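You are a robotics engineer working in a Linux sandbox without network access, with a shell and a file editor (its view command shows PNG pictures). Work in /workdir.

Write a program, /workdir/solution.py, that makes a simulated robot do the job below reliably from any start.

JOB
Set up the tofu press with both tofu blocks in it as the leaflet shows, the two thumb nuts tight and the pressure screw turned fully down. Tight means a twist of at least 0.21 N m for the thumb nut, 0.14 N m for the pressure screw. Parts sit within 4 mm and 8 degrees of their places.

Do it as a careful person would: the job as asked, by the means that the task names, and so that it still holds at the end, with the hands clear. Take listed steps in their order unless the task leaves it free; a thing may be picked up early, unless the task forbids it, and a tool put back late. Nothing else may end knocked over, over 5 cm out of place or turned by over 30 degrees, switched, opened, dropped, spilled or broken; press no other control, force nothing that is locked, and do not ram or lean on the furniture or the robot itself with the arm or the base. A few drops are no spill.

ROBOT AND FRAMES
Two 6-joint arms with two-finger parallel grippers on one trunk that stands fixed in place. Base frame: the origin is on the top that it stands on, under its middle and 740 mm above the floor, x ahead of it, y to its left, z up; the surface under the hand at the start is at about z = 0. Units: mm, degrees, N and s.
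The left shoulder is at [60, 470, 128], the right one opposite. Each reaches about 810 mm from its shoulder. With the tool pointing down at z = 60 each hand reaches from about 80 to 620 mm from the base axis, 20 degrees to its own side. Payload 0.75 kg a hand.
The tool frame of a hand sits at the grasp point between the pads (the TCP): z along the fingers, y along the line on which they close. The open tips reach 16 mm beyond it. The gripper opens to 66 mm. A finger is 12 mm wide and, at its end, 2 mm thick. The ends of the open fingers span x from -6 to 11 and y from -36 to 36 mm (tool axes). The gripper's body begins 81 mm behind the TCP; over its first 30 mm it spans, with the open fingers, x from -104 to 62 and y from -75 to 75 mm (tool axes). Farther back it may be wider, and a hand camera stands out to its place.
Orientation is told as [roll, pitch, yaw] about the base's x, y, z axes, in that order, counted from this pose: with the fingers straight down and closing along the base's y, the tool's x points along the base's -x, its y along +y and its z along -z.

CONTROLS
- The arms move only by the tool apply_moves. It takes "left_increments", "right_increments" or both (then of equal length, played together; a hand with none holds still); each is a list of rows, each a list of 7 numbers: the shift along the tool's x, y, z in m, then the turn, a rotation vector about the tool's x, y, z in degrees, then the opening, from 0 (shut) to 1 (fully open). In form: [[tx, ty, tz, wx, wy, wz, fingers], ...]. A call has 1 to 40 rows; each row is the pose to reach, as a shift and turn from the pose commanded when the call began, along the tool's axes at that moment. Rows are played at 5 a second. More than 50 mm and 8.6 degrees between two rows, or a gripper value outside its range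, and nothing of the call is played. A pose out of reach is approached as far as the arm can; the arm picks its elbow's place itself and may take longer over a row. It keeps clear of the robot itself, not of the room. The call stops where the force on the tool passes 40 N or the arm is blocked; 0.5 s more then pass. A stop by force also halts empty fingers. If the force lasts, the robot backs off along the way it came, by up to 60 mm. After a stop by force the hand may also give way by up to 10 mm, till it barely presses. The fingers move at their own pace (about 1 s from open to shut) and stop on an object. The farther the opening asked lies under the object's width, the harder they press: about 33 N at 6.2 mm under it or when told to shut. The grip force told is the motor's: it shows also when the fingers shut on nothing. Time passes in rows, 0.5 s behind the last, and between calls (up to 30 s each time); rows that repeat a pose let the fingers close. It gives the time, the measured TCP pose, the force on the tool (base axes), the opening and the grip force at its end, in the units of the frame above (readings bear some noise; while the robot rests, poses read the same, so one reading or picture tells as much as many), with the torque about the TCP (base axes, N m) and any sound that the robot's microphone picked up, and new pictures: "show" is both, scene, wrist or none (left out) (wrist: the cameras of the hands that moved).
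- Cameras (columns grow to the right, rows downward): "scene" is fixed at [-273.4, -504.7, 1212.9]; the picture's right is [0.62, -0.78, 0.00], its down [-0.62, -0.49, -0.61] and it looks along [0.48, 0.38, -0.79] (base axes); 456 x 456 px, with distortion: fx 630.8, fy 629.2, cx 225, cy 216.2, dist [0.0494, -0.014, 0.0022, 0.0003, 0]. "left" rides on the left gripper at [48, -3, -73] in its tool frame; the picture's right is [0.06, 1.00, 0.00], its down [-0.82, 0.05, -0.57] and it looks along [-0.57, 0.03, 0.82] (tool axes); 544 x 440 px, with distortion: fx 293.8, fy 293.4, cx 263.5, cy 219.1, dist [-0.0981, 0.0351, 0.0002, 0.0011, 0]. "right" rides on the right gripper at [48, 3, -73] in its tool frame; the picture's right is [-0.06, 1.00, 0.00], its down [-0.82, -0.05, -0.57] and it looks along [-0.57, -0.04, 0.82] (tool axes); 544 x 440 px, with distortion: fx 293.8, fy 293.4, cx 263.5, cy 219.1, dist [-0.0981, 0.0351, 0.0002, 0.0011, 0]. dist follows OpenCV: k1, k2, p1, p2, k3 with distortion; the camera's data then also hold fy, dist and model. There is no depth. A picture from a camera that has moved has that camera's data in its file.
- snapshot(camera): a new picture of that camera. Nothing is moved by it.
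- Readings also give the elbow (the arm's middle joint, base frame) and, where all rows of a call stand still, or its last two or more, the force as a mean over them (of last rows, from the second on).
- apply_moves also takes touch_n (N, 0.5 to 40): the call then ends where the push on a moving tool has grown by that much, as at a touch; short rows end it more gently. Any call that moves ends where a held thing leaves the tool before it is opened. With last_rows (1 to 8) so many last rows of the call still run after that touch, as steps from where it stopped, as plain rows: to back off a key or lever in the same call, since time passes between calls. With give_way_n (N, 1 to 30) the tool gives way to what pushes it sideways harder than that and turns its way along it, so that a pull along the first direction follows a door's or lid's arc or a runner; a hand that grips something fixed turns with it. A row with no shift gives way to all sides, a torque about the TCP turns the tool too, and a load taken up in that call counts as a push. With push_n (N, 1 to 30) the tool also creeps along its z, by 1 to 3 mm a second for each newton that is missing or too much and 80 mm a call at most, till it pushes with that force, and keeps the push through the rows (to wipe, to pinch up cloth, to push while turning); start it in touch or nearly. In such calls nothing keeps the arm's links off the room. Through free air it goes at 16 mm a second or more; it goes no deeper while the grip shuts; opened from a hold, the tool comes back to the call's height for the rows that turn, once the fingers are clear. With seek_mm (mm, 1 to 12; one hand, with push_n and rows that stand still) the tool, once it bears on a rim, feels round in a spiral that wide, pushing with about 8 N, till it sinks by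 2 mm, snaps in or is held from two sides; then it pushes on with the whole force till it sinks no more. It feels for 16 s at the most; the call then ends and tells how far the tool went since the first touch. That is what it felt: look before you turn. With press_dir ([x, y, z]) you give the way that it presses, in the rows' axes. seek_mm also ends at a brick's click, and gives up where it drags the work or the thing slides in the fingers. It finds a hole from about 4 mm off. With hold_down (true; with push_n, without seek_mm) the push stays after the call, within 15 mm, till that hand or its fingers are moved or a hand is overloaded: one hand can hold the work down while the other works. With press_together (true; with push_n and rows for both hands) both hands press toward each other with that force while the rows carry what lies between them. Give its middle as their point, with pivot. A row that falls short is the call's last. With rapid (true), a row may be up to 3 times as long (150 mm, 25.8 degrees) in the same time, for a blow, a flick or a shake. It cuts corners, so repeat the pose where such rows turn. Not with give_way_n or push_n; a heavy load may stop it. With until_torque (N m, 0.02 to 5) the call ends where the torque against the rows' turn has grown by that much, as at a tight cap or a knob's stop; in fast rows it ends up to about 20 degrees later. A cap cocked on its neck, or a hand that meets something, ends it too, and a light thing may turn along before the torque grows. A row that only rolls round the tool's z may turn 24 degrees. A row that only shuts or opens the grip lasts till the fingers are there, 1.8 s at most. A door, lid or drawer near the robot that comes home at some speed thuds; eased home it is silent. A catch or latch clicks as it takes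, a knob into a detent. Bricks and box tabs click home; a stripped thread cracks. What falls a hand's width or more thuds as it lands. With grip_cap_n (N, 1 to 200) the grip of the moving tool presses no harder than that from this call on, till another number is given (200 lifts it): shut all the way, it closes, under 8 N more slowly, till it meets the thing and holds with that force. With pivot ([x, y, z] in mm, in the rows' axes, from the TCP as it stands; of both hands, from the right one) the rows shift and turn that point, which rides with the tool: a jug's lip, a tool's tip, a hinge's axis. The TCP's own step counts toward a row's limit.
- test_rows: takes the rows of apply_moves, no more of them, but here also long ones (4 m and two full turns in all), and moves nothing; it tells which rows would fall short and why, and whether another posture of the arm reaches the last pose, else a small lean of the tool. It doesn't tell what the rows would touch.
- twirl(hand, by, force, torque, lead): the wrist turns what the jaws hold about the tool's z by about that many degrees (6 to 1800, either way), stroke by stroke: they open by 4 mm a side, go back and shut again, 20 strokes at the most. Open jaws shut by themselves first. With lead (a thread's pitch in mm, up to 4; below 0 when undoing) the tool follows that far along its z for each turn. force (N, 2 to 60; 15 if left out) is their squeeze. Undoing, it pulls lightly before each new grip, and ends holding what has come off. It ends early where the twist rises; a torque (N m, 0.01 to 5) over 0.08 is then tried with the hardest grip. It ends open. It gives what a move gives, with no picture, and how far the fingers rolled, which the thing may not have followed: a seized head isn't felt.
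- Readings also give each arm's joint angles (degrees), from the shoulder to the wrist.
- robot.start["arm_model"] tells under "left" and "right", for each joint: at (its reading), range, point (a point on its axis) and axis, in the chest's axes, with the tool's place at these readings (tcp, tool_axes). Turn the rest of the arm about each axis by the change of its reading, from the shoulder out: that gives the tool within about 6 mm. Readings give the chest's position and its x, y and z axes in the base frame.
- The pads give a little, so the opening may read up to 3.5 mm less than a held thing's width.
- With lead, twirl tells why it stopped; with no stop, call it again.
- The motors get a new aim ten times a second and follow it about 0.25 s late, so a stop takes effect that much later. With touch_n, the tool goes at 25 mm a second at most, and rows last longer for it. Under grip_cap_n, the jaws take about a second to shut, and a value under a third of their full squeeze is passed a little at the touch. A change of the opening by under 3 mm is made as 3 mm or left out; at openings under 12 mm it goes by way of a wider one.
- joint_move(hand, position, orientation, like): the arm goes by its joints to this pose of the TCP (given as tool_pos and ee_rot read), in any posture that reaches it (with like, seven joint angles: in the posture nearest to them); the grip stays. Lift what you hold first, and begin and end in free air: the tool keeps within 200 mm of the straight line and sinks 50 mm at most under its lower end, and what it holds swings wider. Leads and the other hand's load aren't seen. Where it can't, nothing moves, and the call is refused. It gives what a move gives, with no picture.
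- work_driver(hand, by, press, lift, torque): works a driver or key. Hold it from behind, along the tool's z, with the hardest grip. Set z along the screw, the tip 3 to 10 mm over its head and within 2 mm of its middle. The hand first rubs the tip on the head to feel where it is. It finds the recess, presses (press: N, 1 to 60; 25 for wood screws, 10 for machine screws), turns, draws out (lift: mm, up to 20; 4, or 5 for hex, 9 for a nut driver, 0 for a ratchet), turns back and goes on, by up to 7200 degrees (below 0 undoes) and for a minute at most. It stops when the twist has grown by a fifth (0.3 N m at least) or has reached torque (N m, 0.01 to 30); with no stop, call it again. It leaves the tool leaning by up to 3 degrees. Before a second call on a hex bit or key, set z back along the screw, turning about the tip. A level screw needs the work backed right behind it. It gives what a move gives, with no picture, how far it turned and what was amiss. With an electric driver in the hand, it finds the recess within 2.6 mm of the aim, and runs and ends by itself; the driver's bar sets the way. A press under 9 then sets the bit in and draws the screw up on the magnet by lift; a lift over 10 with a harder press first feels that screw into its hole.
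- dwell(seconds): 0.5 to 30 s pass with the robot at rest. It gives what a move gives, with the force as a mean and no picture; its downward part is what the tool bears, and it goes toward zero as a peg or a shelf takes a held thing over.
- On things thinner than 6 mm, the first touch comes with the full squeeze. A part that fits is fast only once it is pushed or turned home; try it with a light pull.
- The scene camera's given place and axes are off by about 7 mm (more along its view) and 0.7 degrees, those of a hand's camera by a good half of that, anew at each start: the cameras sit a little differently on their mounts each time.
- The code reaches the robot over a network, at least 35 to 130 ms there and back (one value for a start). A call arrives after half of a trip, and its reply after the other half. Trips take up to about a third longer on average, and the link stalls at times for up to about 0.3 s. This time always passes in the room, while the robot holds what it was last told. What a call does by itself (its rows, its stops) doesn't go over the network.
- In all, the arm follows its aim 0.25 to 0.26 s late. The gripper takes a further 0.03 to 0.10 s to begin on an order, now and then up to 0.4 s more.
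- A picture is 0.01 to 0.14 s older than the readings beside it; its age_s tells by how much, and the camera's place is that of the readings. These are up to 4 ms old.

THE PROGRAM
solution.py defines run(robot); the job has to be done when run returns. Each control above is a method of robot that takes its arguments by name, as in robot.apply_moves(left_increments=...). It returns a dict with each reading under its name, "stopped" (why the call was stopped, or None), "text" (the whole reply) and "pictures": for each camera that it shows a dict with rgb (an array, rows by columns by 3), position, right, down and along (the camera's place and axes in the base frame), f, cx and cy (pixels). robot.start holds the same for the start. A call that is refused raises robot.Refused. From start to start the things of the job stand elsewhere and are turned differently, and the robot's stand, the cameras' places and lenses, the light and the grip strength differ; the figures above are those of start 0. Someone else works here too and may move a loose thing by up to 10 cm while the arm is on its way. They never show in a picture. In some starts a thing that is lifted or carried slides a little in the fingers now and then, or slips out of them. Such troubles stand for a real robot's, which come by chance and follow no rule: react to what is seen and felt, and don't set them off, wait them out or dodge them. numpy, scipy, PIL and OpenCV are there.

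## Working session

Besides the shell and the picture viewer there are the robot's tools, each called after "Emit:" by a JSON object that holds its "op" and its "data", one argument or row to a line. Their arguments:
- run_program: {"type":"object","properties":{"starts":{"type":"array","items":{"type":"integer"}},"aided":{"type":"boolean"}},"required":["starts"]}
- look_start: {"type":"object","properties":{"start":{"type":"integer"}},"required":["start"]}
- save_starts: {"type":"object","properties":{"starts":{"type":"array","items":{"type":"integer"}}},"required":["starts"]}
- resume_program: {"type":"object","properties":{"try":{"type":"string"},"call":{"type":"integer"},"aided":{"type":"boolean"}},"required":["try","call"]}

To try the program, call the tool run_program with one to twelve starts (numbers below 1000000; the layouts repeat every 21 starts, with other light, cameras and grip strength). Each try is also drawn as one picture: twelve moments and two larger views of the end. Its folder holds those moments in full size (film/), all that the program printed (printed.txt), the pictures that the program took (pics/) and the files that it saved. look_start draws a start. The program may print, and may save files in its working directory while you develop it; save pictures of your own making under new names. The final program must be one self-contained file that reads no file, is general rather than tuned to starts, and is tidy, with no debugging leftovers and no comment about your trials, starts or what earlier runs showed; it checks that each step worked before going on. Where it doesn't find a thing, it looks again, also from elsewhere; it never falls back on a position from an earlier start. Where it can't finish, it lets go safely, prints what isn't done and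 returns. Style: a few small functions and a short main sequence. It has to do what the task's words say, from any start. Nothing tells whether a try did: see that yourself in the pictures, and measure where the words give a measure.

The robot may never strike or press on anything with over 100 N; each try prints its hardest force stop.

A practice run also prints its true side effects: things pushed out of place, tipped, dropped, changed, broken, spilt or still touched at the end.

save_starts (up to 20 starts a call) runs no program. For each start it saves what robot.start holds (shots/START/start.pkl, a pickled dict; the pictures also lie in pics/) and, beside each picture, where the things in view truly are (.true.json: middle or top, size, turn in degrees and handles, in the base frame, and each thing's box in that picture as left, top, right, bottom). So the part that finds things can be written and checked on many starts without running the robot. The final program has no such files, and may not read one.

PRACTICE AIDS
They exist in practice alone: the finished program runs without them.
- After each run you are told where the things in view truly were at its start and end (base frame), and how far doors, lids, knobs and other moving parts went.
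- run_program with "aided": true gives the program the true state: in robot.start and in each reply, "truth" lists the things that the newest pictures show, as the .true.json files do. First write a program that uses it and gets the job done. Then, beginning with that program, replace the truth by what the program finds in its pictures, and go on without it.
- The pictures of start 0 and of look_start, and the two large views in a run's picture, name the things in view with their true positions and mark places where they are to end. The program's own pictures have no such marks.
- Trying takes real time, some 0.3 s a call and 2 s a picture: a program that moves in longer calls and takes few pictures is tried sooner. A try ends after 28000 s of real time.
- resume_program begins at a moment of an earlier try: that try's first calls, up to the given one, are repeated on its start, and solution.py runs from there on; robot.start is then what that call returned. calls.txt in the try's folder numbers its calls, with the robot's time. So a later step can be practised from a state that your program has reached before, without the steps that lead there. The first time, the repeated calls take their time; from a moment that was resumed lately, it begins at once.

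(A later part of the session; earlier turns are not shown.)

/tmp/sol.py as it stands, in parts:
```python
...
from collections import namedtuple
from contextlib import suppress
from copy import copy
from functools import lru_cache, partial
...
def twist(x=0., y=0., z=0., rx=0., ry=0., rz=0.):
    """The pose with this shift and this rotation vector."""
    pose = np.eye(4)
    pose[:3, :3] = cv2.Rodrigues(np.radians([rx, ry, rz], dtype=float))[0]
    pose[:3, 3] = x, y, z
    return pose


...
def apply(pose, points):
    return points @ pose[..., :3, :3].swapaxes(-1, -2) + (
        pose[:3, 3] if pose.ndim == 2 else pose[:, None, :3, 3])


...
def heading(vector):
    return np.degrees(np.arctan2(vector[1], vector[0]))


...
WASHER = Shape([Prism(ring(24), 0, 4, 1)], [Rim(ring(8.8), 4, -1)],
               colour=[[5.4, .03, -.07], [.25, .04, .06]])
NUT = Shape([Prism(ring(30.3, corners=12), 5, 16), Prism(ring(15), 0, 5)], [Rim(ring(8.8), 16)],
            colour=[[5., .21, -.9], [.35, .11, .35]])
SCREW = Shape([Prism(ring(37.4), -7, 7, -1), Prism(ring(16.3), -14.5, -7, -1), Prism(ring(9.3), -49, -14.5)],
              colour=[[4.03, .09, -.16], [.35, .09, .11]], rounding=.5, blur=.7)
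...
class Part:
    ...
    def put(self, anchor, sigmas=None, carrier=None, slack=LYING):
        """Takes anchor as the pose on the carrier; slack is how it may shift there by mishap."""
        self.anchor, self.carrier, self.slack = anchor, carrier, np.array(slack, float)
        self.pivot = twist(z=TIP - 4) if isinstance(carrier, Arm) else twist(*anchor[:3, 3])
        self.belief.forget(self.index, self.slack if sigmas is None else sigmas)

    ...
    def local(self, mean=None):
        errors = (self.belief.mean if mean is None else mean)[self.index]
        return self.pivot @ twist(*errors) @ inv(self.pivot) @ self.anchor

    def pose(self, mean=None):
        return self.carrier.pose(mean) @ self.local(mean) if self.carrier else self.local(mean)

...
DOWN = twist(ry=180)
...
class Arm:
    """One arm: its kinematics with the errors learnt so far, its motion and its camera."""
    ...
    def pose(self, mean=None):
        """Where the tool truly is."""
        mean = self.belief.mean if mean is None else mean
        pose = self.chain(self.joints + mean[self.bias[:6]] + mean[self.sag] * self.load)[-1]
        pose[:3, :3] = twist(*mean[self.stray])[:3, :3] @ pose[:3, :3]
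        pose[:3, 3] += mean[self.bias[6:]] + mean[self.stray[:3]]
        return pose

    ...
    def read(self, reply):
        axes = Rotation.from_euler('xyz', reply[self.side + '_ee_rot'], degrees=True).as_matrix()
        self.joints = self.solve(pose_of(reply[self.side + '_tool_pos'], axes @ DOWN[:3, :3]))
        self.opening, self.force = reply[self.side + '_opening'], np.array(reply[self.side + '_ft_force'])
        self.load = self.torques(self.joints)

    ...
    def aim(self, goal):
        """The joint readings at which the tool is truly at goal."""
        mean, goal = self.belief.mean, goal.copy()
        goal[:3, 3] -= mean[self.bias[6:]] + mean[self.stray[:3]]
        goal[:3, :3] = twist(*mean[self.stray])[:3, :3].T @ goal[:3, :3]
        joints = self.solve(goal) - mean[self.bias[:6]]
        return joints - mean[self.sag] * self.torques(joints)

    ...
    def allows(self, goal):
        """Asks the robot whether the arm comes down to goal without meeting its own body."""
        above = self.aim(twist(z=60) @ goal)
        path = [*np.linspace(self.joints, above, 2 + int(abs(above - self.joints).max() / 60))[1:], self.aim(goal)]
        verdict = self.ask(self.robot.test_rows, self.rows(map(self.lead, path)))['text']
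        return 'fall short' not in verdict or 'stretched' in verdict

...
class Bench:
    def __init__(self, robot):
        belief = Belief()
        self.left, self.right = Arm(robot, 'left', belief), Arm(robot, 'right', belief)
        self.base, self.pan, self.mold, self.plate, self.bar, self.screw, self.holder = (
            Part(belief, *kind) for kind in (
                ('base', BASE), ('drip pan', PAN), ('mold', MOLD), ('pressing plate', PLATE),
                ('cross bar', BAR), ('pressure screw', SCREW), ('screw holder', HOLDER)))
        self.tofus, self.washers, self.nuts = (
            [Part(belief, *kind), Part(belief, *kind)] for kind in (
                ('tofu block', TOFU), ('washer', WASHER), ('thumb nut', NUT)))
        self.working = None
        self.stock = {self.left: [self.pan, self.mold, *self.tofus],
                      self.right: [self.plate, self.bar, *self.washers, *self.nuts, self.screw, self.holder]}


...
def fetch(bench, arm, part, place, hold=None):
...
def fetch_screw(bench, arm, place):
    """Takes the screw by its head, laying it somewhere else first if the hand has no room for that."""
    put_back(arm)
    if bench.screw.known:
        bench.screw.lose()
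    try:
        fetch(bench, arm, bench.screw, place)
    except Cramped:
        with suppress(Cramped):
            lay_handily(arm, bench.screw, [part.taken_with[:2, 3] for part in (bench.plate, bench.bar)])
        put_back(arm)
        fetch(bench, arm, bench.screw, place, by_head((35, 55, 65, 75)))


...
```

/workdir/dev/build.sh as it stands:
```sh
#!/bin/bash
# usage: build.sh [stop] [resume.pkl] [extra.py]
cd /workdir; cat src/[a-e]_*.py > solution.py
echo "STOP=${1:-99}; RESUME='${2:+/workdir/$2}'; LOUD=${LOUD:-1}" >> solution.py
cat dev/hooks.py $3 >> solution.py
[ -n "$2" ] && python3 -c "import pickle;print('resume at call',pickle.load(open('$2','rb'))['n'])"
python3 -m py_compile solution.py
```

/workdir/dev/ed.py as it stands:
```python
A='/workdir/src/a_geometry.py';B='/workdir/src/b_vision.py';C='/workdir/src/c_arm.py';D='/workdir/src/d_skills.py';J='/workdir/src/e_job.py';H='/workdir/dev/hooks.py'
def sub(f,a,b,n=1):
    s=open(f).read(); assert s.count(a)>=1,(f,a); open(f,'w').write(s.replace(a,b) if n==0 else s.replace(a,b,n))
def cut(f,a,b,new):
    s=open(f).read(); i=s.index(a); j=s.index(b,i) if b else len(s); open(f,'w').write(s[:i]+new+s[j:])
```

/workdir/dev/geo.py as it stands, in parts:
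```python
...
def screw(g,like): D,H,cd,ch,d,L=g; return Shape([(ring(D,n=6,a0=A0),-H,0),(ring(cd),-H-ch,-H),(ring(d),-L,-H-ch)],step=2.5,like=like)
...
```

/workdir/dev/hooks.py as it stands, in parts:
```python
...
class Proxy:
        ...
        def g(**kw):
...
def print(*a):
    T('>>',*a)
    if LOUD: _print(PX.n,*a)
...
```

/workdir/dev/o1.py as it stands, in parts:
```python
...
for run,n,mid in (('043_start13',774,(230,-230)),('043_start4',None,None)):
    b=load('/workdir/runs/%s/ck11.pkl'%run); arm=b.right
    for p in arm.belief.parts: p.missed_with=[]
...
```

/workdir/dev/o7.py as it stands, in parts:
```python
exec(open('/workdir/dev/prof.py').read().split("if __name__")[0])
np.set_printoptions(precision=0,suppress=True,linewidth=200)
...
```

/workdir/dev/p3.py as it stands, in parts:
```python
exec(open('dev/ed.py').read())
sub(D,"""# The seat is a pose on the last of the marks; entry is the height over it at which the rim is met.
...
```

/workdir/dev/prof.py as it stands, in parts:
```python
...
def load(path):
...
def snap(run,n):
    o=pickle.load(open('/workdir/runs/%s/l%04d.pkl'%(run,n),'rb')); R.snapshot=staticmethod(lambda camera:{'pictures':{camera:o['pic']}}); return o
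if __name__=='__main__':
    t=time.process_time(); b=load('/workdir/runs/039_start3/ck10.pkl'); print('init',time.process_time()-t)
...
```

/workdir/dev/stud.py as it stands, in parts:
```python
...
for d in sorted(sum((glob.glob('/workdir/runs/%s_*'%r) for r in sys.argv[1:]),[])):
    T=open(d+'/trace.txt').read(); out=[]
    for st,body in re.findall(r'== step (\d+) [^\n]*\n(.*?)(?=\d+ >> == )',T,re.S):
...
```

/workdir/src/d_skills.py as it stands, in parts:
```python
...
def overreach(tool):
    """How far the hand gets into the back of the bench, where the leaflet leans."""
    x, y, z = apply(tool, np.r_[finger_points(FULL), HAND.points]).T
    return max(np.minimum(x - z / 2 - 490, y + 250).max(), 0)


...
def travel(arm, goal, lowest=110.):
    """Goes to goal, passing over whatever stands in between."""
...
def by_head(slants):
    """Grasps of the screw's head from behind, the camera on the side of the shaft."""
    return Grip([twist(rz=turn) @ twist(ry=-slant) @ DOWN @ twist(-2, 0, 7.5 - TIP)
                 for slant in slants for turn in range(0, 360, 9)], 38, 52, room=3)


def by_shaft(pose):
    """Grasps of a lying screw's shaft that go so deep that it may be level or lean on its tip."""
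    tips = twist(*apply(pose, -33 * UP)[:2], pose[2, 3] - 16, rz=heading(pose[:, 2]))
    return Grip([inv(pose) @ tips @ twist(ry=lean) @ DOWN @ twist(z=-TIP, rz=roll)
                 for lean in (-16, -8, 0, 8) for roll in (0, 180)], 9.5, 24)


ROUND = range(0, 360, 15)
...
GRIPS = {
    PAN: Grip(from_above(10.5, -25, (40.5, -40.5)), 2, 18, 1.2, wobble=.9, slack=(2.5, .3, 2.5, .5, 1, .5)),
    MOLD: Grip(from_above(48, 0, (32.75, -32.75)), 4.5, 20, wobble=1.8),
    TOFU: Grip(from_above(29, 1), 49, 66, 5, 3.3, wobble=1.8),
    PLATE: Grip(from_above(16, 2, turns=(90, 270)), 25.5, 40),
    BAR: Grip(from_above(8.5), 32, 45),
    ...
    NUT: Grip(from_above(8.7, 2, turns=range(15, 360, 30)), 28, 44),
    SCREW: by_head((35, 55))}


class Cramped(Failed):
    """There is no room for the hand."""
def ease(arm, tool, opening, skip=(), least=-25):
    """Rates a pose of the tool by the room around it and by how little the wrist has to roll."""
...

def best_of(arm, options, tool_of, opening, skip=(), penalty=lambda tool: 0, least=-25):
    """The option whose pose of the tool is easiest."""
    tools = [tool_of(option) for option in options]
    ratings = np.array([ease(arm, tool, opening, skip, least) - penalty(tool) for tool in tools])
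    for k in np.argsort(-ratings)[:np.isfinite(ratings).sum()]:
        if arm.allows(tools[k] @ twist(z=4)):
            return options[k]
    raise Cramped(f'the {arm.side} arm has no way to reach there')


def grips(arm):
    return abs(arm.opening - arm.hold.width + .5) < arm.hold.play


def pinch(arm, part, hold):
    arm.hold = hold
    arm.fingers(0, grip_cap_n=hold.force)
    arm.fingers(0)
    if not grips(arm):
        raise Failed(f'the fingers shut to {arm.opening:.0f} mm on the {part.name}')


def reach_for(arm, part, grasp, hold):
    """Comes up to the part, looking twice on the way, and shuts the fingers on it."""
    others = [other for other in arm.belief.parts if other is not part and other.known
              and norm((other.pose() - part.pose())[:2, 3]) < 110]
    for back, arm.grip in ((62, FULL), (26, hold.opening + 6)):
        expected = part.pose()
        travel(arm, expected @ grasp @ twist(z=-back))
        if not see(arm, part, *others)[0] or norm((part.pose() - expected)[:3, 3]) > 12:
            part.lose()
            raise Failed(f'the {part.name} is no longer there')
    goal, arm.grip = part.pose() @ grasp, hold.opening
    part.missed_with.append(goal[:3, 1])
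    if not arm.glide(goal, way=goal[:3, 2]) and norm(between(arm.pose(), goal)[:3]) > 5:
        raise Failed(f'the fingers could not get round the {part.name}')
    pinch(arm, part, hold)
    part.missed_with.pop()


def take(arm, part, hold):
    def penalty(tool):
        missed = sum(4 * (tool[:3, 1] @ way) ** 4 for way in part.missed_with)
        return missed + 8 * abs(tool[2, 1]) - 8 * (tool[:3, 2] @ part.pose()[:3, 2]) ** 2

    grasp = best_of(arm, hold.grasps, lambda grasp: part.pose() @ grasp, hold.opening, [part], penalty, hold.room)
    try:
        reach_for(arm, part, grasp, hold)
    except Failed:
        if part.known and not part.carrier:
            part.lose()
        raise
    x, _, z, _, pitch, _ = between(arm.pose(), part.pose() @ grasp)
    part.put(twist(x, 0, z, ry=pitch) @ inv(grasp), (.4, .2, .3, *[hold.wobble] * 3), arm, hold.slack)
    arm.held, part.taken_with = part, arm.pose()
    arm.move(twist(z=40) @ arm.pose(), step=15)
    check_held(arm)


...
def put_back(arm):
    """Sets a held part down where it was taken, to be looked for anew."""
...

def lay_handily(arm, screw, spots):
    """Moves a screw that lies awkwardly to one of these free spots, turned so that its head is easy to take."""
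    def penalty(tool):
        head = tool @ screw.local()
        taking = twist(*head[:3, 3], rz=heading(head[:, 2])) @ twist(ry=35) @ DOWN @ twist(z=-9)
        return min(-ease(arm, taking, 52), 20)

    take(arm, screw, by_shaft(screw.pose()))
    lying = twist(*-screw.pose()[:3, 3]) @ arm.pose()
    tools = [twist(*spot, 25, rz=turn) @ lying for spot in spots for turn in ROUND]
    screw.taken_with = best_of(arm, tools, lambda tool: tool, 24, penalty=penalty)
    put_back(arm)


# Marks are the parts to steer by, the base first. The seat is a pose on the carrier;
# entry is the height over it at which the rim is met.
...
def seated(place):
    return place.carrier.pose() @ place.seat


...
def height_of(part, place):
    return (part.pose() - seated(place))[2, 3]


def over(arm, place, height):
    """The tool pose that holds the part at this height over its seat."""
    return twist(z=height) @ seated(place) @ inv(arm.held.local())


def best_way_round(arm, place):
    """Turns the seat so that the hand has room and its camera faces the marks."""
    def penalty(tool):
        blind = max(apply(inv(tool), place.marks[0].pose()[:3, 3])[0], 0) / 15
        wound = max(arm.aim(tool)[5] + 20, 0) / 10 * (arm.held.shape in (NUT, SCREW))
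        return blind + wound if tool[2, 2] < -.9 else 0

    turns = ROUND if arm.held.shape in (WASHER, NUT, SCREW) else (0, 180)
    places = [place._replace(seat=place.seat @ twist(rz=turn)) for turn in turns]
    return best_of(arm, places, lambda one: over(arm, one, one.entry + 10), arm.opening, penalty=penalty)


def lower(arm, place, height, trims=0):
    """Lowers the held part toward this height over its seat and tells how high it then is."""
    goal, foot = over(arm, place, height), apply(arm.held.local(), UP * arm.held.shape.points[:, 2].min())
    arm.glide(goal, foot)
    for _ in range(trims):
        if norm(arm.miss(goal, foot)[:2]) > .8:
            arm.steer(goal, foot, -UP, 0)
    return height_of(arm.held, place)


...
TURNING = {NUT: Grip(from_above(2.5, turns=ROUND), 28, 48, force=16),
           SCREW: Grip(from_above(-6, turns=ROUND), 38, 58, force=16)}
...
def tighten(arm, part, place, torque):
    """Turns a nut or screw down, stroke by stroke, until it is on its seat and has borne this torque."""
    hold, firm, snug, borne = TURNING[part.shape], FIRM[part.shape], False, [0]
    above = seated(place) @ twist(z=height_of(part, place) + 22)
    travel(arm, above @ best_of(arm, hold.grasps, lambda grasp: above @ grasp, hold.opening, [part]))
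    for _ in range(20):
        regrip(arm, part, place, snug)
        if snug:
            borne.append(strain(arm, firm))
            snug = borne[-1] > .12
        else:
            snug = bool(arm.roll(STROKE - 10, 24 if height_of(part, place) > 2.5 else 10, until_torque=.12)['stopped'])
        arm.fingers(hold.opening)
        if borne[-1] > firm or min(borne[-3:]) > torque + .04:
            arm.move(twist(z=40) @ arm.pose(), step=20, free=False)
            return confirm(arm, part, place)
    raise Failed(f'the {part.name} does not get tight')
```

View /workdir/dev/m1.png

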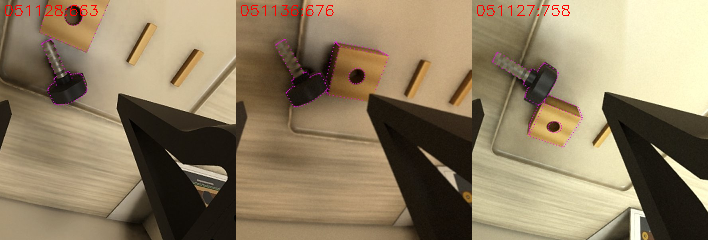

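```bash
cd /workdir; python3 - <<'E'
exec(open('dev/ed.py').read())
cut(D,"def best_of(","def grips(",'''def best_of(arm, choices):
    """Among choices of a rating, a pose of the tool and an option, the best option that the robot allows."""
    for rating, tool, option in sorted(choices, key=lambda choice: -choice[0]):
        if np.isfinite(rating) and arm.allows(tool @ twist(z=4)):
            return option
    raise Cramped(f'the {arm.side} arm has no way to reach there')


''')
cut(D,"def take(","    try:\n        reach_for",'''def take(arm, part, *holds):
    def choice(hold, grasp):
        tool = part.pose() @ grasp
        upright = 8 * grasp[2, 2] ** 2 - 8 * abs(tool[2, 1])
        missed = sum(4 * (tool[:3, 1] @ way) ** 4 for way in part.missed_with)
        return ease(arm, tool, hold.opening, [part], hold.room) + upright - missed, tool, (hold, grasp)

    hold, grasp = best_of(arm, [choice(hold, grasp) for hold in holds for grasp in hold.grasps])
''')
cut(D,"def lay_handily(","# Marks are",'''def lay_handily(arm, screw, spots):
    """Moves a screw that lies awkwardly to one of these free spots, turned so that its head is easy to take."""
    def choice(tool):
        head = tool @ screw.local()
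        taking = twist(*head[:3, 3], rz=heading(head[:, 2])) @ twist(ry=35) @ DOWN @ twist(z=-9)
        return ease(arm, tool, arm.hold.opening) + max(ease(arm, taking, STEEPLY.opening), -20), tool, tool

    take(arm, screw, STEEPLY, by_shaft(screw.pose()))
    lying = twist(*-screw.pose()[:3, 3]) @ arm.pose()
    screw.taken_with = best_of(arm, [choice(twist(*spot, 25, rz=turn) @ lying) for spot in spots for turn in ROUND])
    put_back(arm)


''')
sub(D,"    SCREW: by_head((35, 55))}\n","    SCREW: by_head((35, 55))}\nSTEEPLY = by_head((35, 55, 65, 75))\n")
cut(D,"def best_way_round(","def lower(",'''def best_way_round(arm, place):
    """Turns the seat so that the hand has room and its camera faces the marks."""
    def choice(turned):
        tool = over(arm, turned, place.entry + 10)
        blind = max(apply(inv(tool), place.marks[0].pose()[:3, 3])[0], 0) / 15
        wound = max(arm.aim(tool)[5] + 20, 0) / 10 * (arm.held.shape in TURNING)
        return ease(arm, tool, arm.opening) - (blind + wound) * (tool[2, 2] < -.9), tool, turned

    turns = ROUND if arm.held.shape in (WASHER, NUT, SCREW) else (0, 180)
    return best_of(arm, [choice(place._replace(seat=place.seat @ twist(rz=turn))) for turn in turns])


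''')
sub(D,"""    above = seated(place) @ twist(z=height_of(part, place) + 22)
    travel(arm, above @ best_of(arm, hold.grasps, lambda grasp: above @ grasp, hold.opening, [part]))
""","""    tools = seated(place) @ twist(z=height_of(part, place) + 22) @ hold.grasps
    travel(arm, best_of(arm, [(ease(arm, tool, hold.opening, [part]), tool, tool) for tool in tools]))
""")
sub(J,"""        with suppress(Cramped):
            lay_handily(arm, bench.screw, [part.taken_with[:2, 3] for part in (bench.plate, bench.bar)])
        put_back(arm)
        fetch(bench, arm, bench.screw, place, by_head((35, 55, 65, 75)))
""","""        lay_handily(arm, bench.screw, [part.taken_with[:2, 3] for part in (bench.plate, bench.bar)])
        fetch(bench, arm, bench.screw, place, STEEPLY)
""")
sub(A,"from contextlib import suppress\n","")
E
cat > dev/o8.py <<'E'
exec(open('/workdir/dev/prof.py').read().split("if __name__")[0])
import glob
np.set_printoptions(precision=0,suppress=True,linewidth=200)
Arm.allows=lambda s,g:True
class Got(Exception): pass
def reach_for(arm,part,grasp,hold): raise Got(grasp,hold)
done={}
for run in sorted(glob.glob('/workdir/runs/04[68]_start*')+glob.glob('/workdir/runs/051_start*')):
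    done[int(run.split('start')[1])%21]=run
for L,run in sorted(done.items()):
    tr=open(run+'/trace.txt').read().split('\n')
    k=[i for i,l in enumerate(tr) if '== step 11' in l][0]
    for l in tr[k:]:
        if 'obs pressure screw True' in l: last=int(l.split()[0])
        if 'grip_cap_n' in l: break
    d=pickle.load(open(run+'/l%04d.pkl'%last,'rb')); P=[p for n,p,h in d['parts'] if n=='pressure screw'][0]
    b=load(run+'/ck11.pkl'); a=b.right; s=b.screw; s.put(P); s.missed_with=[]
    def choose(*holds):
        try: take(a,s,*holds)
        except Got as e: g,hold=e.args
        t=s.pose()@g
        return g,'w%.0f slant %.0f ease %.1f over %.0f ytilt %.0f j'%(hold.width,np.degrees(np.arccos(-g[2,2])),ease(a,t,hold.opening,[s]),overreach(t),np.degrees(np.arcsin(t[2,1])))+str(a.aim(t)[3:])
    try: choose(GRIPS[SCREW]); continue
    except Cramped: pass
    print(L,P[:3,3],'h%.0f'%heading(P[:,2]),choose(STEEPLY,by_shaft(P))[1])
E
python3 dev/o8.py
```

```text
1 [ 390. -296.   23.] h82 w10 slant 88 ease 2.5 over 0 ytilt -0 j[  0.  50. -60.]
2 [ 487. -293.   24.] h41 w10 slant 81 ease -3.6 over 0 ytilt -0 j[ -3.  68. 159.]
3 [ 538. -269.   24.] h5 w10 slant 92 ease -1.0 over 14 ytilt 0 j[  -4.   56. -160.]
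4 [ 434. -380.   23.] h-108 w10 slant 89 ease 2.5 over 0 ytilt -0 j[  1.  54. -56.]
6 [ 572. -213.   22.] h51 w10 slant 104 ease -9.4 over 44 ytilt 0 j[ 11.  52. 147.]
10 [ 439. -408.   28.] h36 w10 slant 73 ease 7.1 over 0 ytilt 0 j[ -3.  61. -25.]
12 [ 498. -114.   26.] h-55 w10 slant 96 ease -0.2 over 20 ytilt 0 j[-11.  83. -77.]
13 [ 123. -146.   20.] h69 w10 slant 92 ease -0.5 over 0 ytilt 0 j[-3. 48. 13.]
16 [ 456. -359.   23.] h85 w38 slant 75 ease 3.5 over 6 ytilt -0 j[-17.  64. -55.]
18 [ 497. -298.   25.] h58 w10 slant 90 ease 3.6 over 3 ytilt 0 j[  3.  62. -35.]
```

```bash
cd /workdir; LOUD=0 dev/build.sh; python3 -c "print([n%21 for n in (148,149,150,151,153,157,138,139,142,144,158,143)])"
```

```text
[1, 2, 3, 4, 6, 10, 12, 13, 16, 18, 11, 17]
```

Emit:
{"op": "run_program", "data": {
  "starts": [148,149,150,151,153,157,138,139,142,144,158,143],
  "aided": true
}}

```text
start 148: the program ran to its end; ended at 1342 s after 917 calls; force stops 0; side effects: none; picture: runs/052_start148/film.png
truly, at the start (base frame, mm): tofu press base middle [340.0, 75.0, 71.0], turned -12.0 degrees; drip pan middle [264.0, 399.0, 14.0], turned -94.0 degrees; tofu mold middle [366.0, 416.0, 35.0], turned -94.0 degrees; tofu block middle [355.0, 303.0, 24.0], turned 139.0 degrees; tofu block middle [458.0, 341.0, 24.0], turned -94.0 degrees; pressing plate middle [250.0, -147.0, 19.0], turned -78.0 degrees; cross bar middle [326.0, -201.0, 12.0], turned -89.0 degrees; nylon washer middle [423.0, -129.0, 15.0], turned -89.0 degrees; nylon washer middle [424.0, -189.0, 15.0], turned -89.0 degrees; thumb nut middle [377.0, -181.0, 12.0], turned 116.0 degrees; thumb nut middle [275.0, -237.0, 12.0], turned 100.0 degrees; pressure screw middle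 [386.0, -313.0, 24.0], turned -99.0 degrees; beige prep tray middle [359.0, -200.0, 15.0], turned -89.0 degrees; blue prep tray middle [358.0, 383.0, 6.0], turned -94.0 degrees; tofu press leaflet middle [643.0, 184.0, 133.0], turned -88.0 degrees
truly, at the end (base frame, mm): tofu press base middle [238.0, -17.0, 71.0], turned -3.0 degrees; drip pan middle [237.0, -16.0, 32.0], turned 177.0 degrees; tofu mold middle [238.0, -18.0, 57.0], turned -3.0 degrees; tofu block middle [262.0, -18.0, 54.0], turned -4.0 degrees; tofu block middle [212.0, -16.0, 54.0], turned -4.0 degrees; pressing plate middle [239.0, -18.0, 89.0], turned -3.0 degrees; cross bar middle [238.0, -17.0, 120.0], turned 177.0 degrees; thumb nut middle [330.0, -22.0, 140.0], turned 148.0 degrees; thumb nut middle [146.0, -12.0, 140.0], turned 118.0 degrees; pressure screw middle [238.0, -17.0, 133.0], turned -150.0 degrees; blue prep tray middle [358.0, 383.0, 6.0], turned -94.0 degrees; napkin middle [322.0, 614.0, 17.0], its own corners [[263.0, 677.0, 1.0], [244.0, 537.0, 1.0], [401.0, 548.0, 1.0], [384.0, 694.0, 1.0]], 25% lying open; beige prep tray middle [359.0, -208.0, 15.0], turned -89.0 degrees
last step 11 pressure screw calls 917

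start 149: the program ran to its end; ended at 1624 s after 696 calls; force stops 0; side effects: none; picture: runs/052_start149/film.png
truly, at the start (base frame, mm): tofu press base middle [315.0, -2.0, 71.0], turned -175.0 degrees; drip pan middle [248.0, 300.0, 14.0], turned -82.0 degrees; tofu mold middle [360.0, 274.0, 35.0], turned 103.0 degrees; tofu block middle [419.0, 397.0, 24.0], turned 7.0 degrees; tofu block middle [450.0, 283.0, 24.0], turned -82.0 degrees; pressing plate middle [258.0, -239.0, 19.0], turned -93.0 degrees; cross bar middle [328.0, -243.0, 12.0], turned -93.0 degrees; nylon washer middle [429.0, -178.0, 15.0], turned -93.0 degrees; nylon washer middle [426.0, -237.0, 15.0], turned -93.0 degrees; thumb nut middle [417.0, -348.0, 12.0], turned -172.0 degrees; thumb nut middle [479.0, -240.0, 12.0], turned -93.0 degrees; pressure screw middle [472.0, -305.0, 24.0], turned -136.0 degrees; beige prep tray middle [361.0, -244.0, 15.0], turned -93.0 degrees; blue prep tray middle [343.0, 303.0, 6.0], turned -82.0 degrees; tofu press leaflet middle [650.0, 92.0, 133.0], turned -90.0 degrees
truly, at the end (base frame, mm): tofu press base middle [242.0, -13.0, 71.0], turned 179.0 degrees; drip pan middle [242.0, -14.0, 32.0], turned 0.0 degrees; tofu mold middle [240.0, -14.0, 57.0], turned 180.0 degrees; tofu block middle [214.0, -13.0, 54.0], turned -3.0 degrees; tofu block middle [450.0, 283.0, 24.0], turned -82.0 degrees; pressing plate middle [258.0, -239.0, 19.0], turned -93.0 degrees; cross bar middle [328.0, -243.0, 12.0], turned -93.0 degrees; nylon washer middle [429.0, -178.0, 15.0], turned -93.0 degrees; nylon washer middle [426.0, -237.0, 15.0], turned -93.0 degrees; thumb nut middle [417.0, -348.0, 12.0], turned -172.0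 degrees; thumb nut middle [479.0, -240.0, 12.0], turned -93.0 degrees; pressure screw middle [472.0, -305.0, 24.0], turned -136.0 degrees; napkin middle [322.0, 564.0, 17.0], its own corners [[263.0, 627.0, 1.0], [244.0, 487.0, 1.0], [401.0, 498.0, 1.0], [384.0, 644.0, 1.0]], 25% lying open; blue prep tray middle [343.0, 303.0, 6.0], turned -82.0 degrees; beige prep tray middle [361.0, -244.0, 15.0], turned -93.0 degrees
last step 3 first tofu block calls 696

start 150: the program ran to its end; ended at 1365 s after 951 calls; force stops 0; side effects: none; picture: runs/052_start150/film.png
truly, at the start (base frame, mm): tofu press base middle [328.0, 19.0, 71.0], turned 115.0 degrees; drip pan middle [268.0, 310.0, 14.0], turned 89.0 degrees; tofu mold middle [374.0, 310.0, 35.0], turned -90.0 degrees; tofu block middle [469.0, 355.0, 24.0], turned -90.0 degrees; tofu block middle [438.0, 216.0, 24.0], turned -90.0 degrees; pressing plate middle [258.0, -286.0, 19.0], turned -93.0 degrees; cross bar middle [327.0, -290.0, 12.0], turned -93.0 degrees; nylon washer middle [429.0, -225.0, 15.0], turned -93.0 degrees; nylon washer middle [426.0, -285.0, 15.0], turned -93.0 degrees; thumb nut middle [497.0, -213.0, 12.0], turned 131.0 degrees; thumb nut middle [483.0, -382.0, 12.0], turned -6.0 degrees; pressure screw middle [517.0, -275.0, 20.0], turned -176.0 degrees; beige prep tray middle [360.0, -291.0, 15.0], turned -93.0 degrees; blue prep tray middle [366.0, 300.0, 6.0], turned -90.0 degrees; tofu press leaflet middle [648.0, -23.0, 133.0], turned -90.0 degrees
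truly, at the end (base frame, mm): tofu press base middle [243.0, -21.0, 71.0], turned 168.0 degrees; drip pan middle [243.0, -22.0, 32.0], turned 167.0 degrees; tofu mold middle [243.0, -22.0, 57.0], turned -13.0 degrees; tofu block middle [219.0, -18.0, 54.0], turned -13.0 degrees; tofu block middle [269.0, -25.0, 54.0], turned 167.0 degrees; pressing plate middle [243.0, -23.0, 89.0], turned -13.0 degrees; cross bar middle [243.0, -21.0, 120.0], turned 167.0 degrees; thumb nut middle [333.0, -41.0, 140.0], turned 29.0 degrees; thumb nut middle [153.0, -1.0, 140.0], turned 45.0 degrees; pressure screw middle [243.0, -21.0, 133.0], turned 39.0 degrees; napkin middle [322.0, 514.0, 17.0], its own corners [[263.0, 577.0, 1.0], [244.0, 437.0, 1.0], [401.0, 448.0, 1.0], [384.0, 594.0, 1.0]], 25% lying open; blue prep tray middle [366.0, 300.0, 6.0], turned -90.0 degrees; beige prep tray middle [360.0, -292.0, 15.0], turned -93.0 degrees; bamboo peg middle [247.0, 775.0, 52.0], turned -90.0 degrees; bamboo peg middle [203.0, 775.0, 52.0], turned -90.0 degrees; bamboo peg middle [159.0, 775.0, 52.0], turned -90.0 degrees
last step 11 pressure screw calls 951

start 151: the program ran to its end; ended at 1311 s after 858 calls; force stops 0; side effects: none; picture: runs/052_start151/film.png
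truly, at the start (base frame, mm): tofu press base middle [324.0, 9.0, 71.0], turned -61.0 degrees; drip pan middle [221.0, 310.0, 14.0], turned -90.0 degrees; tofu mold middle [324.0, 310.0, 35.0], turned -90.0 degrees; tofu block middle [419.0, 355.0, 24.0], turned -90.0 degrees; tofu block middle [418.0, 226.0, 24.0], turned -28.0 degrees; pressing plate middle [213.0, -300.0, 19.0], turned -90.0 degrees; cross bar middle [283.0, -300.0, 12.0], turned -90.0 degrees; nylon washer middle [381.0, -230.0, 15.0], turned -90.0 degrees; nylon washer middle [381.0, -290.0, 15.0], turned -90.0 degrees; thumb nut middle [341.0, -397.0, 12.0], turned 35.0 degrees; thumb nut middle [433.0, -253.0, 12.0], turned -44.0 degrees; pressure screw middle [437.0, -357.0, 24.0], turned 73.0 degrees; tofu press leaflet middle [587.0, 45.0, 133.0], turned -90.0 degrees; blue prep tray middle [316.0, 300.0, 6.0], turned -90.0 degrees; beige prep tray middle [316.0, -300.0, 15.0], turned -90.0 degrees
truly, at the end (base frame, mm): tofu press base middle [229.0, -24.0, 71.0], turned -5.0 degrees; drip pan middle [228.0, -25.0, 32.0], turned -5.0 degrees; tofu mold middle [229.0, -25.0, 57.0], turned -5.0 degrees; tofu block middle [204.0, -22.0, 54.0], turned -5.0 degrees; tofu block middle [256.0, -29.0, 54.0], turned 175.0 degrees; pressing plate middle [230.0, -24.0, 89.0], turned -5.0 degrees; cross bar middle [230.0, -24.0, 120.0], turned 176.0 degrees; thumb nut middle [321.0, -31.0, 140.0], turned 110.0 degrees; thumb nut middle [137.0, -16.0, 140.0], turned 33.0 degrees; pressure screw middle [230.0, -24.0, 133.0], turned -129.0 degrees; napkin middle [272.0, 514.0, 17.0], its own corners [[213.0, 577.0, 1.0], [194.0, 437.0, 1.0], [351.0, 448.0, 1.0], [334.0, 594.0, 1.0]], 25%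 lying open; blue prep tray middle [316.0, 300.0, 6.0], turned -90.0 degrees; beige prep tray middle [316.0, -300.0, 15.0], turned -90.0 degrees; bamboo peg middle [197.0, 775.0, 52.0], turned -90.0 degrees; bamboo peg middle [153.0, 775.0, 52.0], turned -90.0 degrees; chopstick cup middle [286.0, 798.0, 50.0], turned -90.0 degrees
last step 11 pressure screw calls 858

start 153: the program ran to its end; ended at 1288 s after 867 calls; force stops 0; side effects: none; picture: runs/052_start153/film.png
truly, at the start (base frame, mm): tofu press base middle [330.0, -4.0, 71.0], turned -20.0 degrees; drip pan middle [271.0, 360.0, 14.0], turned -90.0 degrees; tofu mold middle [374.0, 360.0, 35.0], turned -90.0 degrees; tofu block middle [455.0, 370.0, 24.0], turned 9.0 degrees; tofu block middle [476.0, 277.0, 24.0], turned -105.0 degrees; pressing plate middle [258.0, -254.0, 19.0], turned -87.0 degrees; cross bar middle [328.0, -251.0, 12.0], turned -87.0 degrees; nylon washer middle [423.0, -177.0, 15.0], turned -87.0 degrees; nylon washer middle [425.0, -237.0, 15.0], turned -87.0 degrees; thumb nut middle [475.0, -175.0, 12.0], turned -87.0 degrees; thumb nut middle [469.0, -254.0, 12.0], turned 92.0 degrees; pressure screw middle [563.0, -227.0, 14.0], turned 137.0 degrees; beige prep tray middle [361.0, -250.0, 15.0], turned -87.0 degrees; tofu press leaflet middle [636.0, 63.0, 133.0], turned -90.0 degrees; blue prep tray middle [366.0, 350.0, 6.0], turned -90.0 degrees
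truly, at the end (base frame, mm): tofu press base middle [241.0, -21.0, 71.0], turned -9.0 degrees; drip pan middle [241.0, -22.0, 32.0], turned -9.0 degrees; tofu mold middle [242.0, -20.0, 57.0], turned -10.0 degrees; tofu block middle [267.0, -25.0, 54.0], turned -10.0 degrees; tofu block middle [216.0, -16.0, 54.0], turned -10.0 degrees; pressing plate middle [242.0, -20.0, 89.0], turned -10.0 degrees; cross bar middle [241.0, -20.0, 120.0], turned 171.0 degrees; thumb nut middle [151.0, -5.0, 140.0], turned -179.0 degrees; thumb nut middle [332.0, -36.0, 140.0], turned 61.0 degrees; pressure screw middle [241.0, -20.0, 133.0], turned 150.0 degrees; blue prep tray middle [366.0, 350.0, 6.0], turned -90.0 degrees; napkin middle [322.0, 564.0, 17.0], its own corners [[263.0, 627.0, 1.0], [244.0, 487.0, 1.0], [401.0, 498.0, 1.0], [384.0, 644.0, 1.0]], 25% lying open; beige prep tray middle [361.0, -250.0, 15.0], turned -87.0 degrees
last step 11 pressure screw calls 867

start 157: the program ran to its end; ended at 1266 s after 851 calls; force stops 0; side effects: none; picture: runs/052_start157/film.png
truly, at the start (base frame, mm): tofu press base middle [323.0, 48.0, 71.0], turned 174.0 degrees; drip pan middle [253.0, 296.0, 14.0], turned -91.0 degrees; tofu mold middle [356.0, 295.0, 35.0], turned -91.0 degrees; tofu block middle [451.0, 339.0, 24.0], turned -91.0 degrees; tofu block middle [437.0, 260.0, 24.0], turned -6.0 degrees; pressing plate middle [256.0, -295.0, 19.0], turned -93.0 degrees; cross bar middle [326.0, -298.0, 12.0], turned -93.0 degrees; nylon washer middle [427.0, -233.0, 15.0], turned -93.0 degrees; nylon washer middle [424.0, -293.0, 15.0], turned -93.0 degrees; thumb nut middle [476.0, -289.0, 12.0], turned -9.0 degrees; thumb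 nut middle [378.0, -309.0, 12.0], turned 117.0 degrees; pressure screw middle [425.0, -422.0, 30.0], turned 109.0 degrees; beige prep tray middle [359.0, -300.0, 15.0], turned -93.0 degrees; blue prep tray middle [348.0, 285.0, 6.0], turned -91.0 degrees; tofu press leaflet middle [640.0, 23.0, 133.0], turned -88.0 degrees
truly, at the end (base frame, mm): tofu press base middle [253.0, -26.0, 71.0], turned 173.0 degrees; drip pan middle [252.0, -26.0, 32.0], turned -7.0 degrees; tofu mold middle [252.0, -26.0, 57.0], turned -7.0 degrees; tofu block middle [227.0, -23.0, 54.0], turned -7.0 degrees; tofu block middle [277.0, -28.0, 54.0], turned 173.0 degrees; pressing plate middle [252.0, -27.0, 89.0], turned -7.0 degrees; cross bar middle [252.0, -26.0, 120.0], turned 173.0 degrees; thumb nut middle [162.0, -15.0, 140.0], turned -42.0 degrees; thumb nut middle [344.0, -37.0, 140.0], turned -139.0 degrees; pressure screw middle [252.0, -26.0, 133.0], turned -78.0 degrees; napkin middle [322.0, 514.0, 17.0], its own corners [[263.0, 577.0, 1.0], [244.0, 437.0, 1.0], [401.0, 448.0, 1.0], [384.0, 594.0, 1.0]], 25% lying open; blue prep tray middle [348.0, 285.0, 6.0], turned -91.0 degrees; beige prep tray middle [359.0, -300.0, 15.0], turned -93.0 degrees; bamboo peg middle [247.0, 775.0, 52.0], turned -90.0 degrees; bamboo peg middle [203.0, 775.0, 52.0], turned -90.0 degrees; bamboo peg middle [159.0, 775.0, 52.0], turned -90.0 degrees
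last step 11 pressure screw calls 851

start 138: the program ran to its end; ended at 1275 s after 889 calls; force stops 0; side effects: none; picture: runs/052_start138/film.png
truly, at the start (base frame, mm): tofu press base middle [315.0, 93.0, 71.0], turned -58.0 degrees; drip pan middle [261.0, 399.0, 14.0], turned -89.0 degrees; tofu mold middle [364.0, 401.0, 35.0], turned -89.0 degrees; tofu block middle [471.0, 412.0, 24.0], turned -53.0 degrees; tofu block middle [395.0, 306.0, 24.0], turned -87.0 degrees; pressing plate middle [259.0, -215.0, 19.0], turned -89.0 degrees; cross bar middle [329.0, -214.0, 12.0], turned -89.0 degrees; nylon washer middle [426.0, -143.0, 15.0], turned -89.0 degrees; nylon washer middle [426.0, -203.0, 15.0], turned -89.0 degrees; thumb nut middle [482.0, -166.0, 12.0], turned -27.0 degrees; thumb nut middle [484.0, -241.0, 12.0], turned -36.0 degrees; pressure screw middle [483.0, -95.0, 24.0], turned 172.0 degrees; beige prep tray middle [362.0, -214.0, 15.0], turned -89.0 degrees; blue prep tray middle [356.0, 391.0, 6.0], turned -89.0 degrees; tofu press leaflet middle [641.0, 139.0, 133.0], turned -90.0 degrees
truly, at the end (base frame, mm): tofu press base middle [231.0, -16.0, 71.0], turned -8.0 degrees; drip pan middle [231.0, -15.0, 32.0], turned 171.0 degrees; tofu mold middle [231.0, -16.0, 57.0], turned -9.0 degrees; tofu block middle [257.0, -20.0, 54.0], turned 171.0 degrees; tofu block middle [206.0, -12.0, 54.0], turned -9.0 degrees; pressing plate middle [231.0, -15.0, 89.0], turned -9.0 degrees; cross bar middle [231.0, -15.0, 120.0], turned 171.0 degrees; nylon washer middle [321.0, -29.0, 130.0], turned -13.0 degrees; thumb nut middle [322.0, -29.0, 140.0], turned -66.0 degrees; thumb nut middle [140.0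, -2.0, 140.0], turned -157.0 degrees; pressure screw middle [231.0, -15.0, 133.0], turned -106.0 degrees; blue prep tray middle [356.0, 391.0, 6.0], turned -89.0 degrees; napkin middle [322.0, 614.0, 17.0], its own corners [[263.0, 677.0, 1.0], [244.0, 537.0, 1.0], [401.0, 548.0, 1.0], [384.0, 694.0, 1.0]], 25% lying open; beige prep tray middle [362.0, -217.0, 15.0], turned -89.0 degrees
last step 11 pressure screw calls 889

start 139: the program ran to its end; ended at 1264 s after 879 calls; force stops 0; side effects: none; picture: runs/052_start139/film.png
truly, at the start (base frame, mm): tofu press base middle [251.0, -7.0, 71.0], turned 46.0 degrees; drip pan middle [200.0, 284.0, 14.0], turned -91.0 degrees; tofu mold middle [303.0, 283.0, 35.0], turned -91.0 degrees; tofu block middle [399.0, 326.0, 24.0], turned -91.0 degrees; tofu block middle [408.0, 247.0, 24.0], turned 50.0 degrees; pressing plate middle [213.0, -300.0, 19.0], turned -90.0 degrees; cross bar middle [283.0, -300.0, 12.0], turned -90.0 degrees; nylon washer middle [381.0, -230.0, 15.0], turned -90.0 degrees; nylon washer middle [381.0, -290.0, 15.0], turned -90.0 degrees; thumb nut middle [430.0, -211.0, 12.0], turned 94.0 degrees; thumb nut middle [433.0, -383.0, 12.0], turned 66.0 degrees; pressure screw middle [113.0, -168.0, 20.0], turned 159.0 degrees; beige prep tray middle [316.0, -300.0, 15.0], turned -90.0 degrees; blue prep tray middle [295.0, 273.0, 6.0], turned -91.0 degrees; tofu press leaflet middle [586.0, 0.0, 133.0], turned -90.0 degrees
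truly, at the end (base frame, mm): tofu press base middle [234.0, -23.0, 71.0], turned -8.0 degrees; drip pan middle [234.0, -23.0, 32.0], turned -8.0 degrees; tofu mold middle [234.0, -23.0, 57.0], turned -8.0 degrees; tofu block middle [209.0, -20.0, 54.0], turned -8.0 degrees; tofu block middle [259.0, -27.0, 54.0], turned -8.0 degrees; pressing plate middle [235.0, -22.0, 89.0], turned -8.0 degrees; cross bar middle [234.0, -22.0, 120.0], turned 172.0 degrees; nylon washer middle [143.0, -10.0, 130.0], turned -28.0 degrees; nylon washer middle [326.0, -35.0, 130.0], turned -11.0 degrees; thumb nut middle [325.0, -35.0, 140.0], turned 102.0 degrees; thumb nut middle [143.0, -10.0, 140.0], turned 144.0 degrees; pressure screw middle [234.0, -22.0, 133.0], turned 132.0 degrees; napkin middle [272.0, 514.0, 17.0], its own corners [[213.0, 577.0, 1.0], [194.0, 437.0, 1.0], [351.0, 448.0, 1.0], [334.0, 594.0, 1.0]], 25% lying open; beige prep tray middle [316.0, -300.0, 15.0], turned -90.0 degrees; blue prep tray middle [295.0, 273.0, 6.0], turned -91.0 degrees; bamboo peg middle [197.0, 775.0, 52.0], turned -90.0 degrees
last step 11 pressure screw calls 879

start 142: the program ran to its end; ended at 1316 s after 909 calls; force stops 0; side effects: none; picture: runs/052_start142/film.png
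truly, at the start (base frame, mm): tofu press base middle [324.0, 73.0, 71.0], turned -172.0 degrees; drip pan middle [264.0, 331.0, 14.0], turned -91.0 degrees; tofu mold middle [367.0, 330.0, 35.0], turned -91.0 degrees; tofu block middle [462.0, 373.0, 24.0], turned -91.0 degrees; tofu block middle [461.0, 283.0, 24.0], turned -91.0 degrees; pressing plate middle [263.0, -250.0, 19.0], turned -90.0 degrees; cross bar middle [333.0, -250.0, 12.0], turned -90.0 degrees; nylon washer middle [431.0, -180.0, 15.0], turned -90.0 degrees; nylon washer middle [431.0, -240.0, 15.0], turned -90.0 degrees; thumb nut middle [484.0, -180.0, 12.0], turned -90.0 degrees; thumb nut middle [236.0, -153.0, 12.0], turned -98.0 degrees; pressure screw middle [457.0, -379.0, 24.0], turned -96.0 degrees; beige prep tray middle [366.0, -250.0, 15.0], turned -90.0 degrees; blue prep tray middle [358.0, 320.0, 6.0], turned -91.0 degrees; tofu press leaflet middle [642.0, 64.0, 133.0], turned -89.0 degrees
truly, at the end (base frame, mm): tofu press base middle [247.0, -23.0, 71.0], turned 173.0 degrees; drip pan middle [246.0, -24.0, 32.0], turned -7.0 degrees; tofu mold middle [247.0, -23.0, 57.0], turned -7.0 degrees; tofu block middle [273.0, -25.0, 54.0], turned 173.0 degrees; tofu block middle [222.0, -19.0, 54.0], turned -7.0 degrees; pressing plate middle [247.0, -23.0, 89.0], turned -7.0 degrees; cross bar middle [247.0, -23.0, 120.0], turned 173.0 degrees; nylon washer middle [339.0, -34.0, 130.0], turned -10.0 degrees; nylon washer middle [156.0, -13.0, 130.0], turned -20.0 degrees; thumb nut middle [338.0, -33.0, 140.0], turned -121.0 degrees; thumb nut middle [155.0, -12.0, 140.0], turned -42.0 degrees; pressure screw middle [247.0, -23.0, 133.0], turned -61.0 degrees; napkin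 middle [322.0, 564.0, 17.0], its own corners [[263.0, 627.0, 1.0], [244.0, 487.0, 1.0], [401.0, 498.0, 1.0], [384.0, 644.0, 1.0]], 25% lying open; blue prep tray middle [358.0, 320.0, 6.0], turned -91.0 degrees; beige prep tray middle [366.0, -250.0, 15.0], turned -90.0 degrees
last step 11 pressure screw calls 909

start 144: the program ran to its end; ended at 1328 s after 899 calls; force stops 0; side effects: none; picture: runs/052_start144/film.png
truly, at the start (base frame, mm): tofu press base middle [295.0, 59.0, 71.0], turned 158.0 degrees; drip pan middle [247.0, 314.0, 14.0], turned -90.0 degrees; tofu mold middle [350.0, 314.0, 35.0], turned -90.0 degrees; tofu block middle [448.0, 309.0, 24.0], turned 80.0 degrees; tofu block middle [440.0, 234.0, 24.0], turned -87.0 degrees; pressing plate middle [258.0, -300.0, 19.0], turned -92.0 degrees; cross bar middle [328.0, -303.0, 12.0], turned -92.0 degrees; nylon washer middle [428.0, -236.0, 15.0], turned -92.0 degrees; nylon washer middle [426.0, -296.0, 15.0], turned -92.0 degrees; thumb nut middle [379.0, -206.0, 12.0], turned -17.0 degrees; thumb nut middle [495.0, -395.0, 12.0], turned -29.0 degrees; pressure screw middle [474.0, -316.0, 24.0], turned -122.0 degrees; blue prep tray middle [342.0, 304.0, 6.0], turned -90.0 degrees; beige prep tray middle [361.0, -304.0, 15.0], turned -92.0 degrees; tofu press leaflet middle [642.0, 17.0, 133.0], turned -89.0 degrees; napkin middle [322.0, 514.0, 17.0], its own corners [[263.0, 577.0, 1.0], [244.0, 437.0, 1.0], [401.0, 448.0, 1.0], [384.0, 594.0, 1.0]], 25% lying open
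truly, at the end (base frame, mm): tofu press base middle [229.0, -23.0, 71.0], turned 174.0 degrees; drip pan middle [229.0, -23.0, 32.0], turned -6.0 degrees; tofu mold middle [229.0, -23.0, 57.0], turned -6.0 degrees; tofu block middle [204.0, -19.0, 54.0], turned 174.0 degrees; tofu block middle [254.0, -25.0, 54.0], turned 173.0 degrees; pressing plate middle [230.0, -22.0, 89.0], turned -6.0 degrees; cross bar middle [228.0, -22.0, 120.0], turned 174.0 degrees; nylon washer middle [138.0, -13.0, 130.0], turned -14.0 degrees; thumb nut middle [321.0, -33.0, 140.0], turned 39.0 degrees; thumb nut middle [138.0, -13.0, 140.0], turned 26.0 degrees; pressure screw middle [228.0, -22.0, 133.0], turned -81.0 degrees; napkin middle [322.0, 514.0, 17.0], its own corners [[263.0, 577.0, 1.0], [244.0, 437.0, 1.0], [401.0, 448.0, 1.0], [384.0, 594.0, 1.0]], 25% lying open; blue prep tray middle [342.0, 304.0, 6.0], turned -90.0 degrees; beige prep tray middle [361.0, -304.0, 15.0], turned -92.0 degrees; bamboo peg middle [247.0, 775.0, 52.0], turned -90.0 degrees; bamboo peg middle [203.0, 775.0, 52.0], turned -90.0 degrees
last step 11 pressure screw calls 899

start 158: the program ran to its end; ended at 1349 s after 859 calls; force stops 0; side effects: none; picture: runs/052_start158/film.png
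truly, at the start (base frame, mm): tofu press base middle [341.0, -15.0, 71.0], turned -40.0 degrees; drip pan middle [262.0, 309.0, 14.0], turned -94.0 degrees; tofu mold middle [364.0, 301.0, 35.0], turned -94.0 degrees; tofu block middle [481.0, 349.0, 24.0], turned 179.0 degrees; tofu block middle [456.0, 249.0, 24.0], turned -94.0 degrees; pressing plate middle [263.0, -300.0, 19.0], turned -90.0 degrees; cross bar middle [343.0, -293.0, 12.0], turned -88.0 degrees; nylon washer middle [431.0, -230.0, 15.0], turned -90.0 degrees; nylon washer middle [431.0, -290.0, 15.0], turned -90.0 degrees; thumb nut middle [230.0, -392.0, 12.0], turned -138.0 degrees; thumb nut middle [494.0, -400.0, 12.0], turned -51.0 degrees; pressure screw middle [404.0, -358.0, 33.0], turned -124.0 degrees; beige prep tray middle [366.0, -300.0, 15.0], turned -90.0 degrees; blue prep tray middle [355.0, 292.0, 6.0], turned -94.0 degrees; tofu press leaflet middle [643.0, -32.0, 133.0], turned -89.0 degrees
truly, at the end (base frame, mm): tofu press base middle [232.0, -28.0, 71.0], turned -5.0 degrees; drip pan middle [233.0, -29.0, 32.0], turned -5.0 degrees; tofu mold middle [232.0, -27.0, 57.0], turned -5.0 degrees; tofu block middle [257.0, -30.0, 54.0], turned 175.0 degrees; tofu block middle [206.0, -26.0, 54.0], turned -5.0 degrees; pressing plate middle [232.0, -27.0, 89.0], turned -5.0 degrees; cross bar middle [232.0, -27.0, 120.0], turned 175.0 degrees; nylon washer middle [141.0, -19.0, 130.0], turned -62.0 degrees; nylon washer middle [324.0, -35.0, 130.0], turned -7.0 degrees; thumb nut middle [141.0, -19.0, 140.0], turned -91.0 degrees; thumb nut middle [324.0, -36.0, 140.0], turned 18.0 degrees; pressure screw middle [232.0, -27.0, 133.0], turned -108.0 degrees; napkin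 middle [322.0, 514.0, 17.0], its own corners [[263.0, 577.0, 1.0], [244.0, 437.0, 1.0], [401.0, 448.0, 1.0], [384.0, 594.0, 1.0]], 25% lying open; blue prep tray middle [355.0, 292.0, 6.0], turned -94.0 degrees; beige prep tray middle [366.0, -300.0, 15.0], turned -90.0 degrees; chopstick cup middle [336.0, 798.0, 50.0], turned -90.0 degrees
last step 11 pressure screw calls 859

start 143: the program ran to its end; ended at 1219 s after 860 calls; force stops 0; side effects: none; picture: runs/052_start143/film.png
truly, at the start (base frame, mm): tofu press base middle [349.0, 15.0, 71.0], turned -136.0 degrees; drip pan middle [252.0, 301.0, 14.0], turned -88.0 degrees; tofu mold middle [355.0, 305.0, 35.0], turned -88.0 degrees; tofu block middle [452.0, 315.0, 24.0], turned 168.0 degrees; tofu block middle [446.0, 227.0, 24.0], turned -28.0 degrees; pressing plate middle [261.0, -291.0, 19.0], turned -92.0 degrees; cross bar middle [331.0, -293.0, 12.0], turned -92.0 degrees; nylon washer middle [431.0, -227.0, 15.0], turned -92.0 degrees; nylon washer middle [429.0, -287.0, 15.0], turned -92.0 degrees; thumb nut middle [490.0, -206.0, 12.0], turned -11.0 degrees; thumb nut middle [482.0, -289.0, 12.0], turned -92.0 degrees; pressure screw middle [495.0, -349.0, 24.0], turned -20.0 degrees; beige prep tray middle [364.0, -294.0, 15.0], turned -92.0 degrees; blue prep tray middle [348.0, 295.0, 6.0], turned -88.0 degrees; tofu press leaflet middle [636.0, 0.0, 133.0], turned -90.0 degrees; napkin middle [322.0, 514.0, 17.0], its own corners [[263.0, 577.0, 1.0], [244.0, 437.0, 1.0], [401.0, 448.0, 1.0], [384.0, 594.0, 1.0]], 25% lying open
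truly, at the end (base frame, mm): tofu press base middle [241.0, -30.0, 71.0], turned 176.0 degrees; drip pan middle [241.0, -31.0, 32.0], turned -4.0 degrees; tofu mold middle [241.0, -31.0, 57.0], turned -5.0 degrees; tofu block middle [216.0, -29.0, 54.0], turned 175.0 degrees; tofu block middle [267.0, -32.0, 54.0], turned 175.0 degrees; pressing plate middle [241.0, -31.0, 89.0], turned -5.0 degrees; cross bar middle [242.0, -30.0, 120.0], turned 176.0 degrees; nylon washer middle [150.0, -23.0, 130.0], turned -25.0 degrees; nylon washer middle [333.0, -37.0, 130.0], turned -6.0 degrees; thumb nut middle [333.0, -37.0, 140.0], turned -108.0 degrees; thumb nut middle [149.0, -23.0, 140.0], turned -149.0 degrees; pressure screw middle [242.0, -30.0, 133.0], turned -80.0 degrees; napkin middle [322.0, 514.0, 17.0], its own corners [[263.0, 577.0, 1.0], [244.0, 437.0, 1.0], [401.0, 448.0, 1.0], [384.0, 594.0, 1.0]], 25% lying open; blue prep tray middle [348.0, 295.0, 6.0], turned -88.0 degrees; beige prep tray middle [364.0, -294.0, 15.0], turned -92.0 degrees; bamboo peg middle [247.0, 775.0, 52.0], turned -90.0 degrees
last step 11 pressure screw calls 860
```

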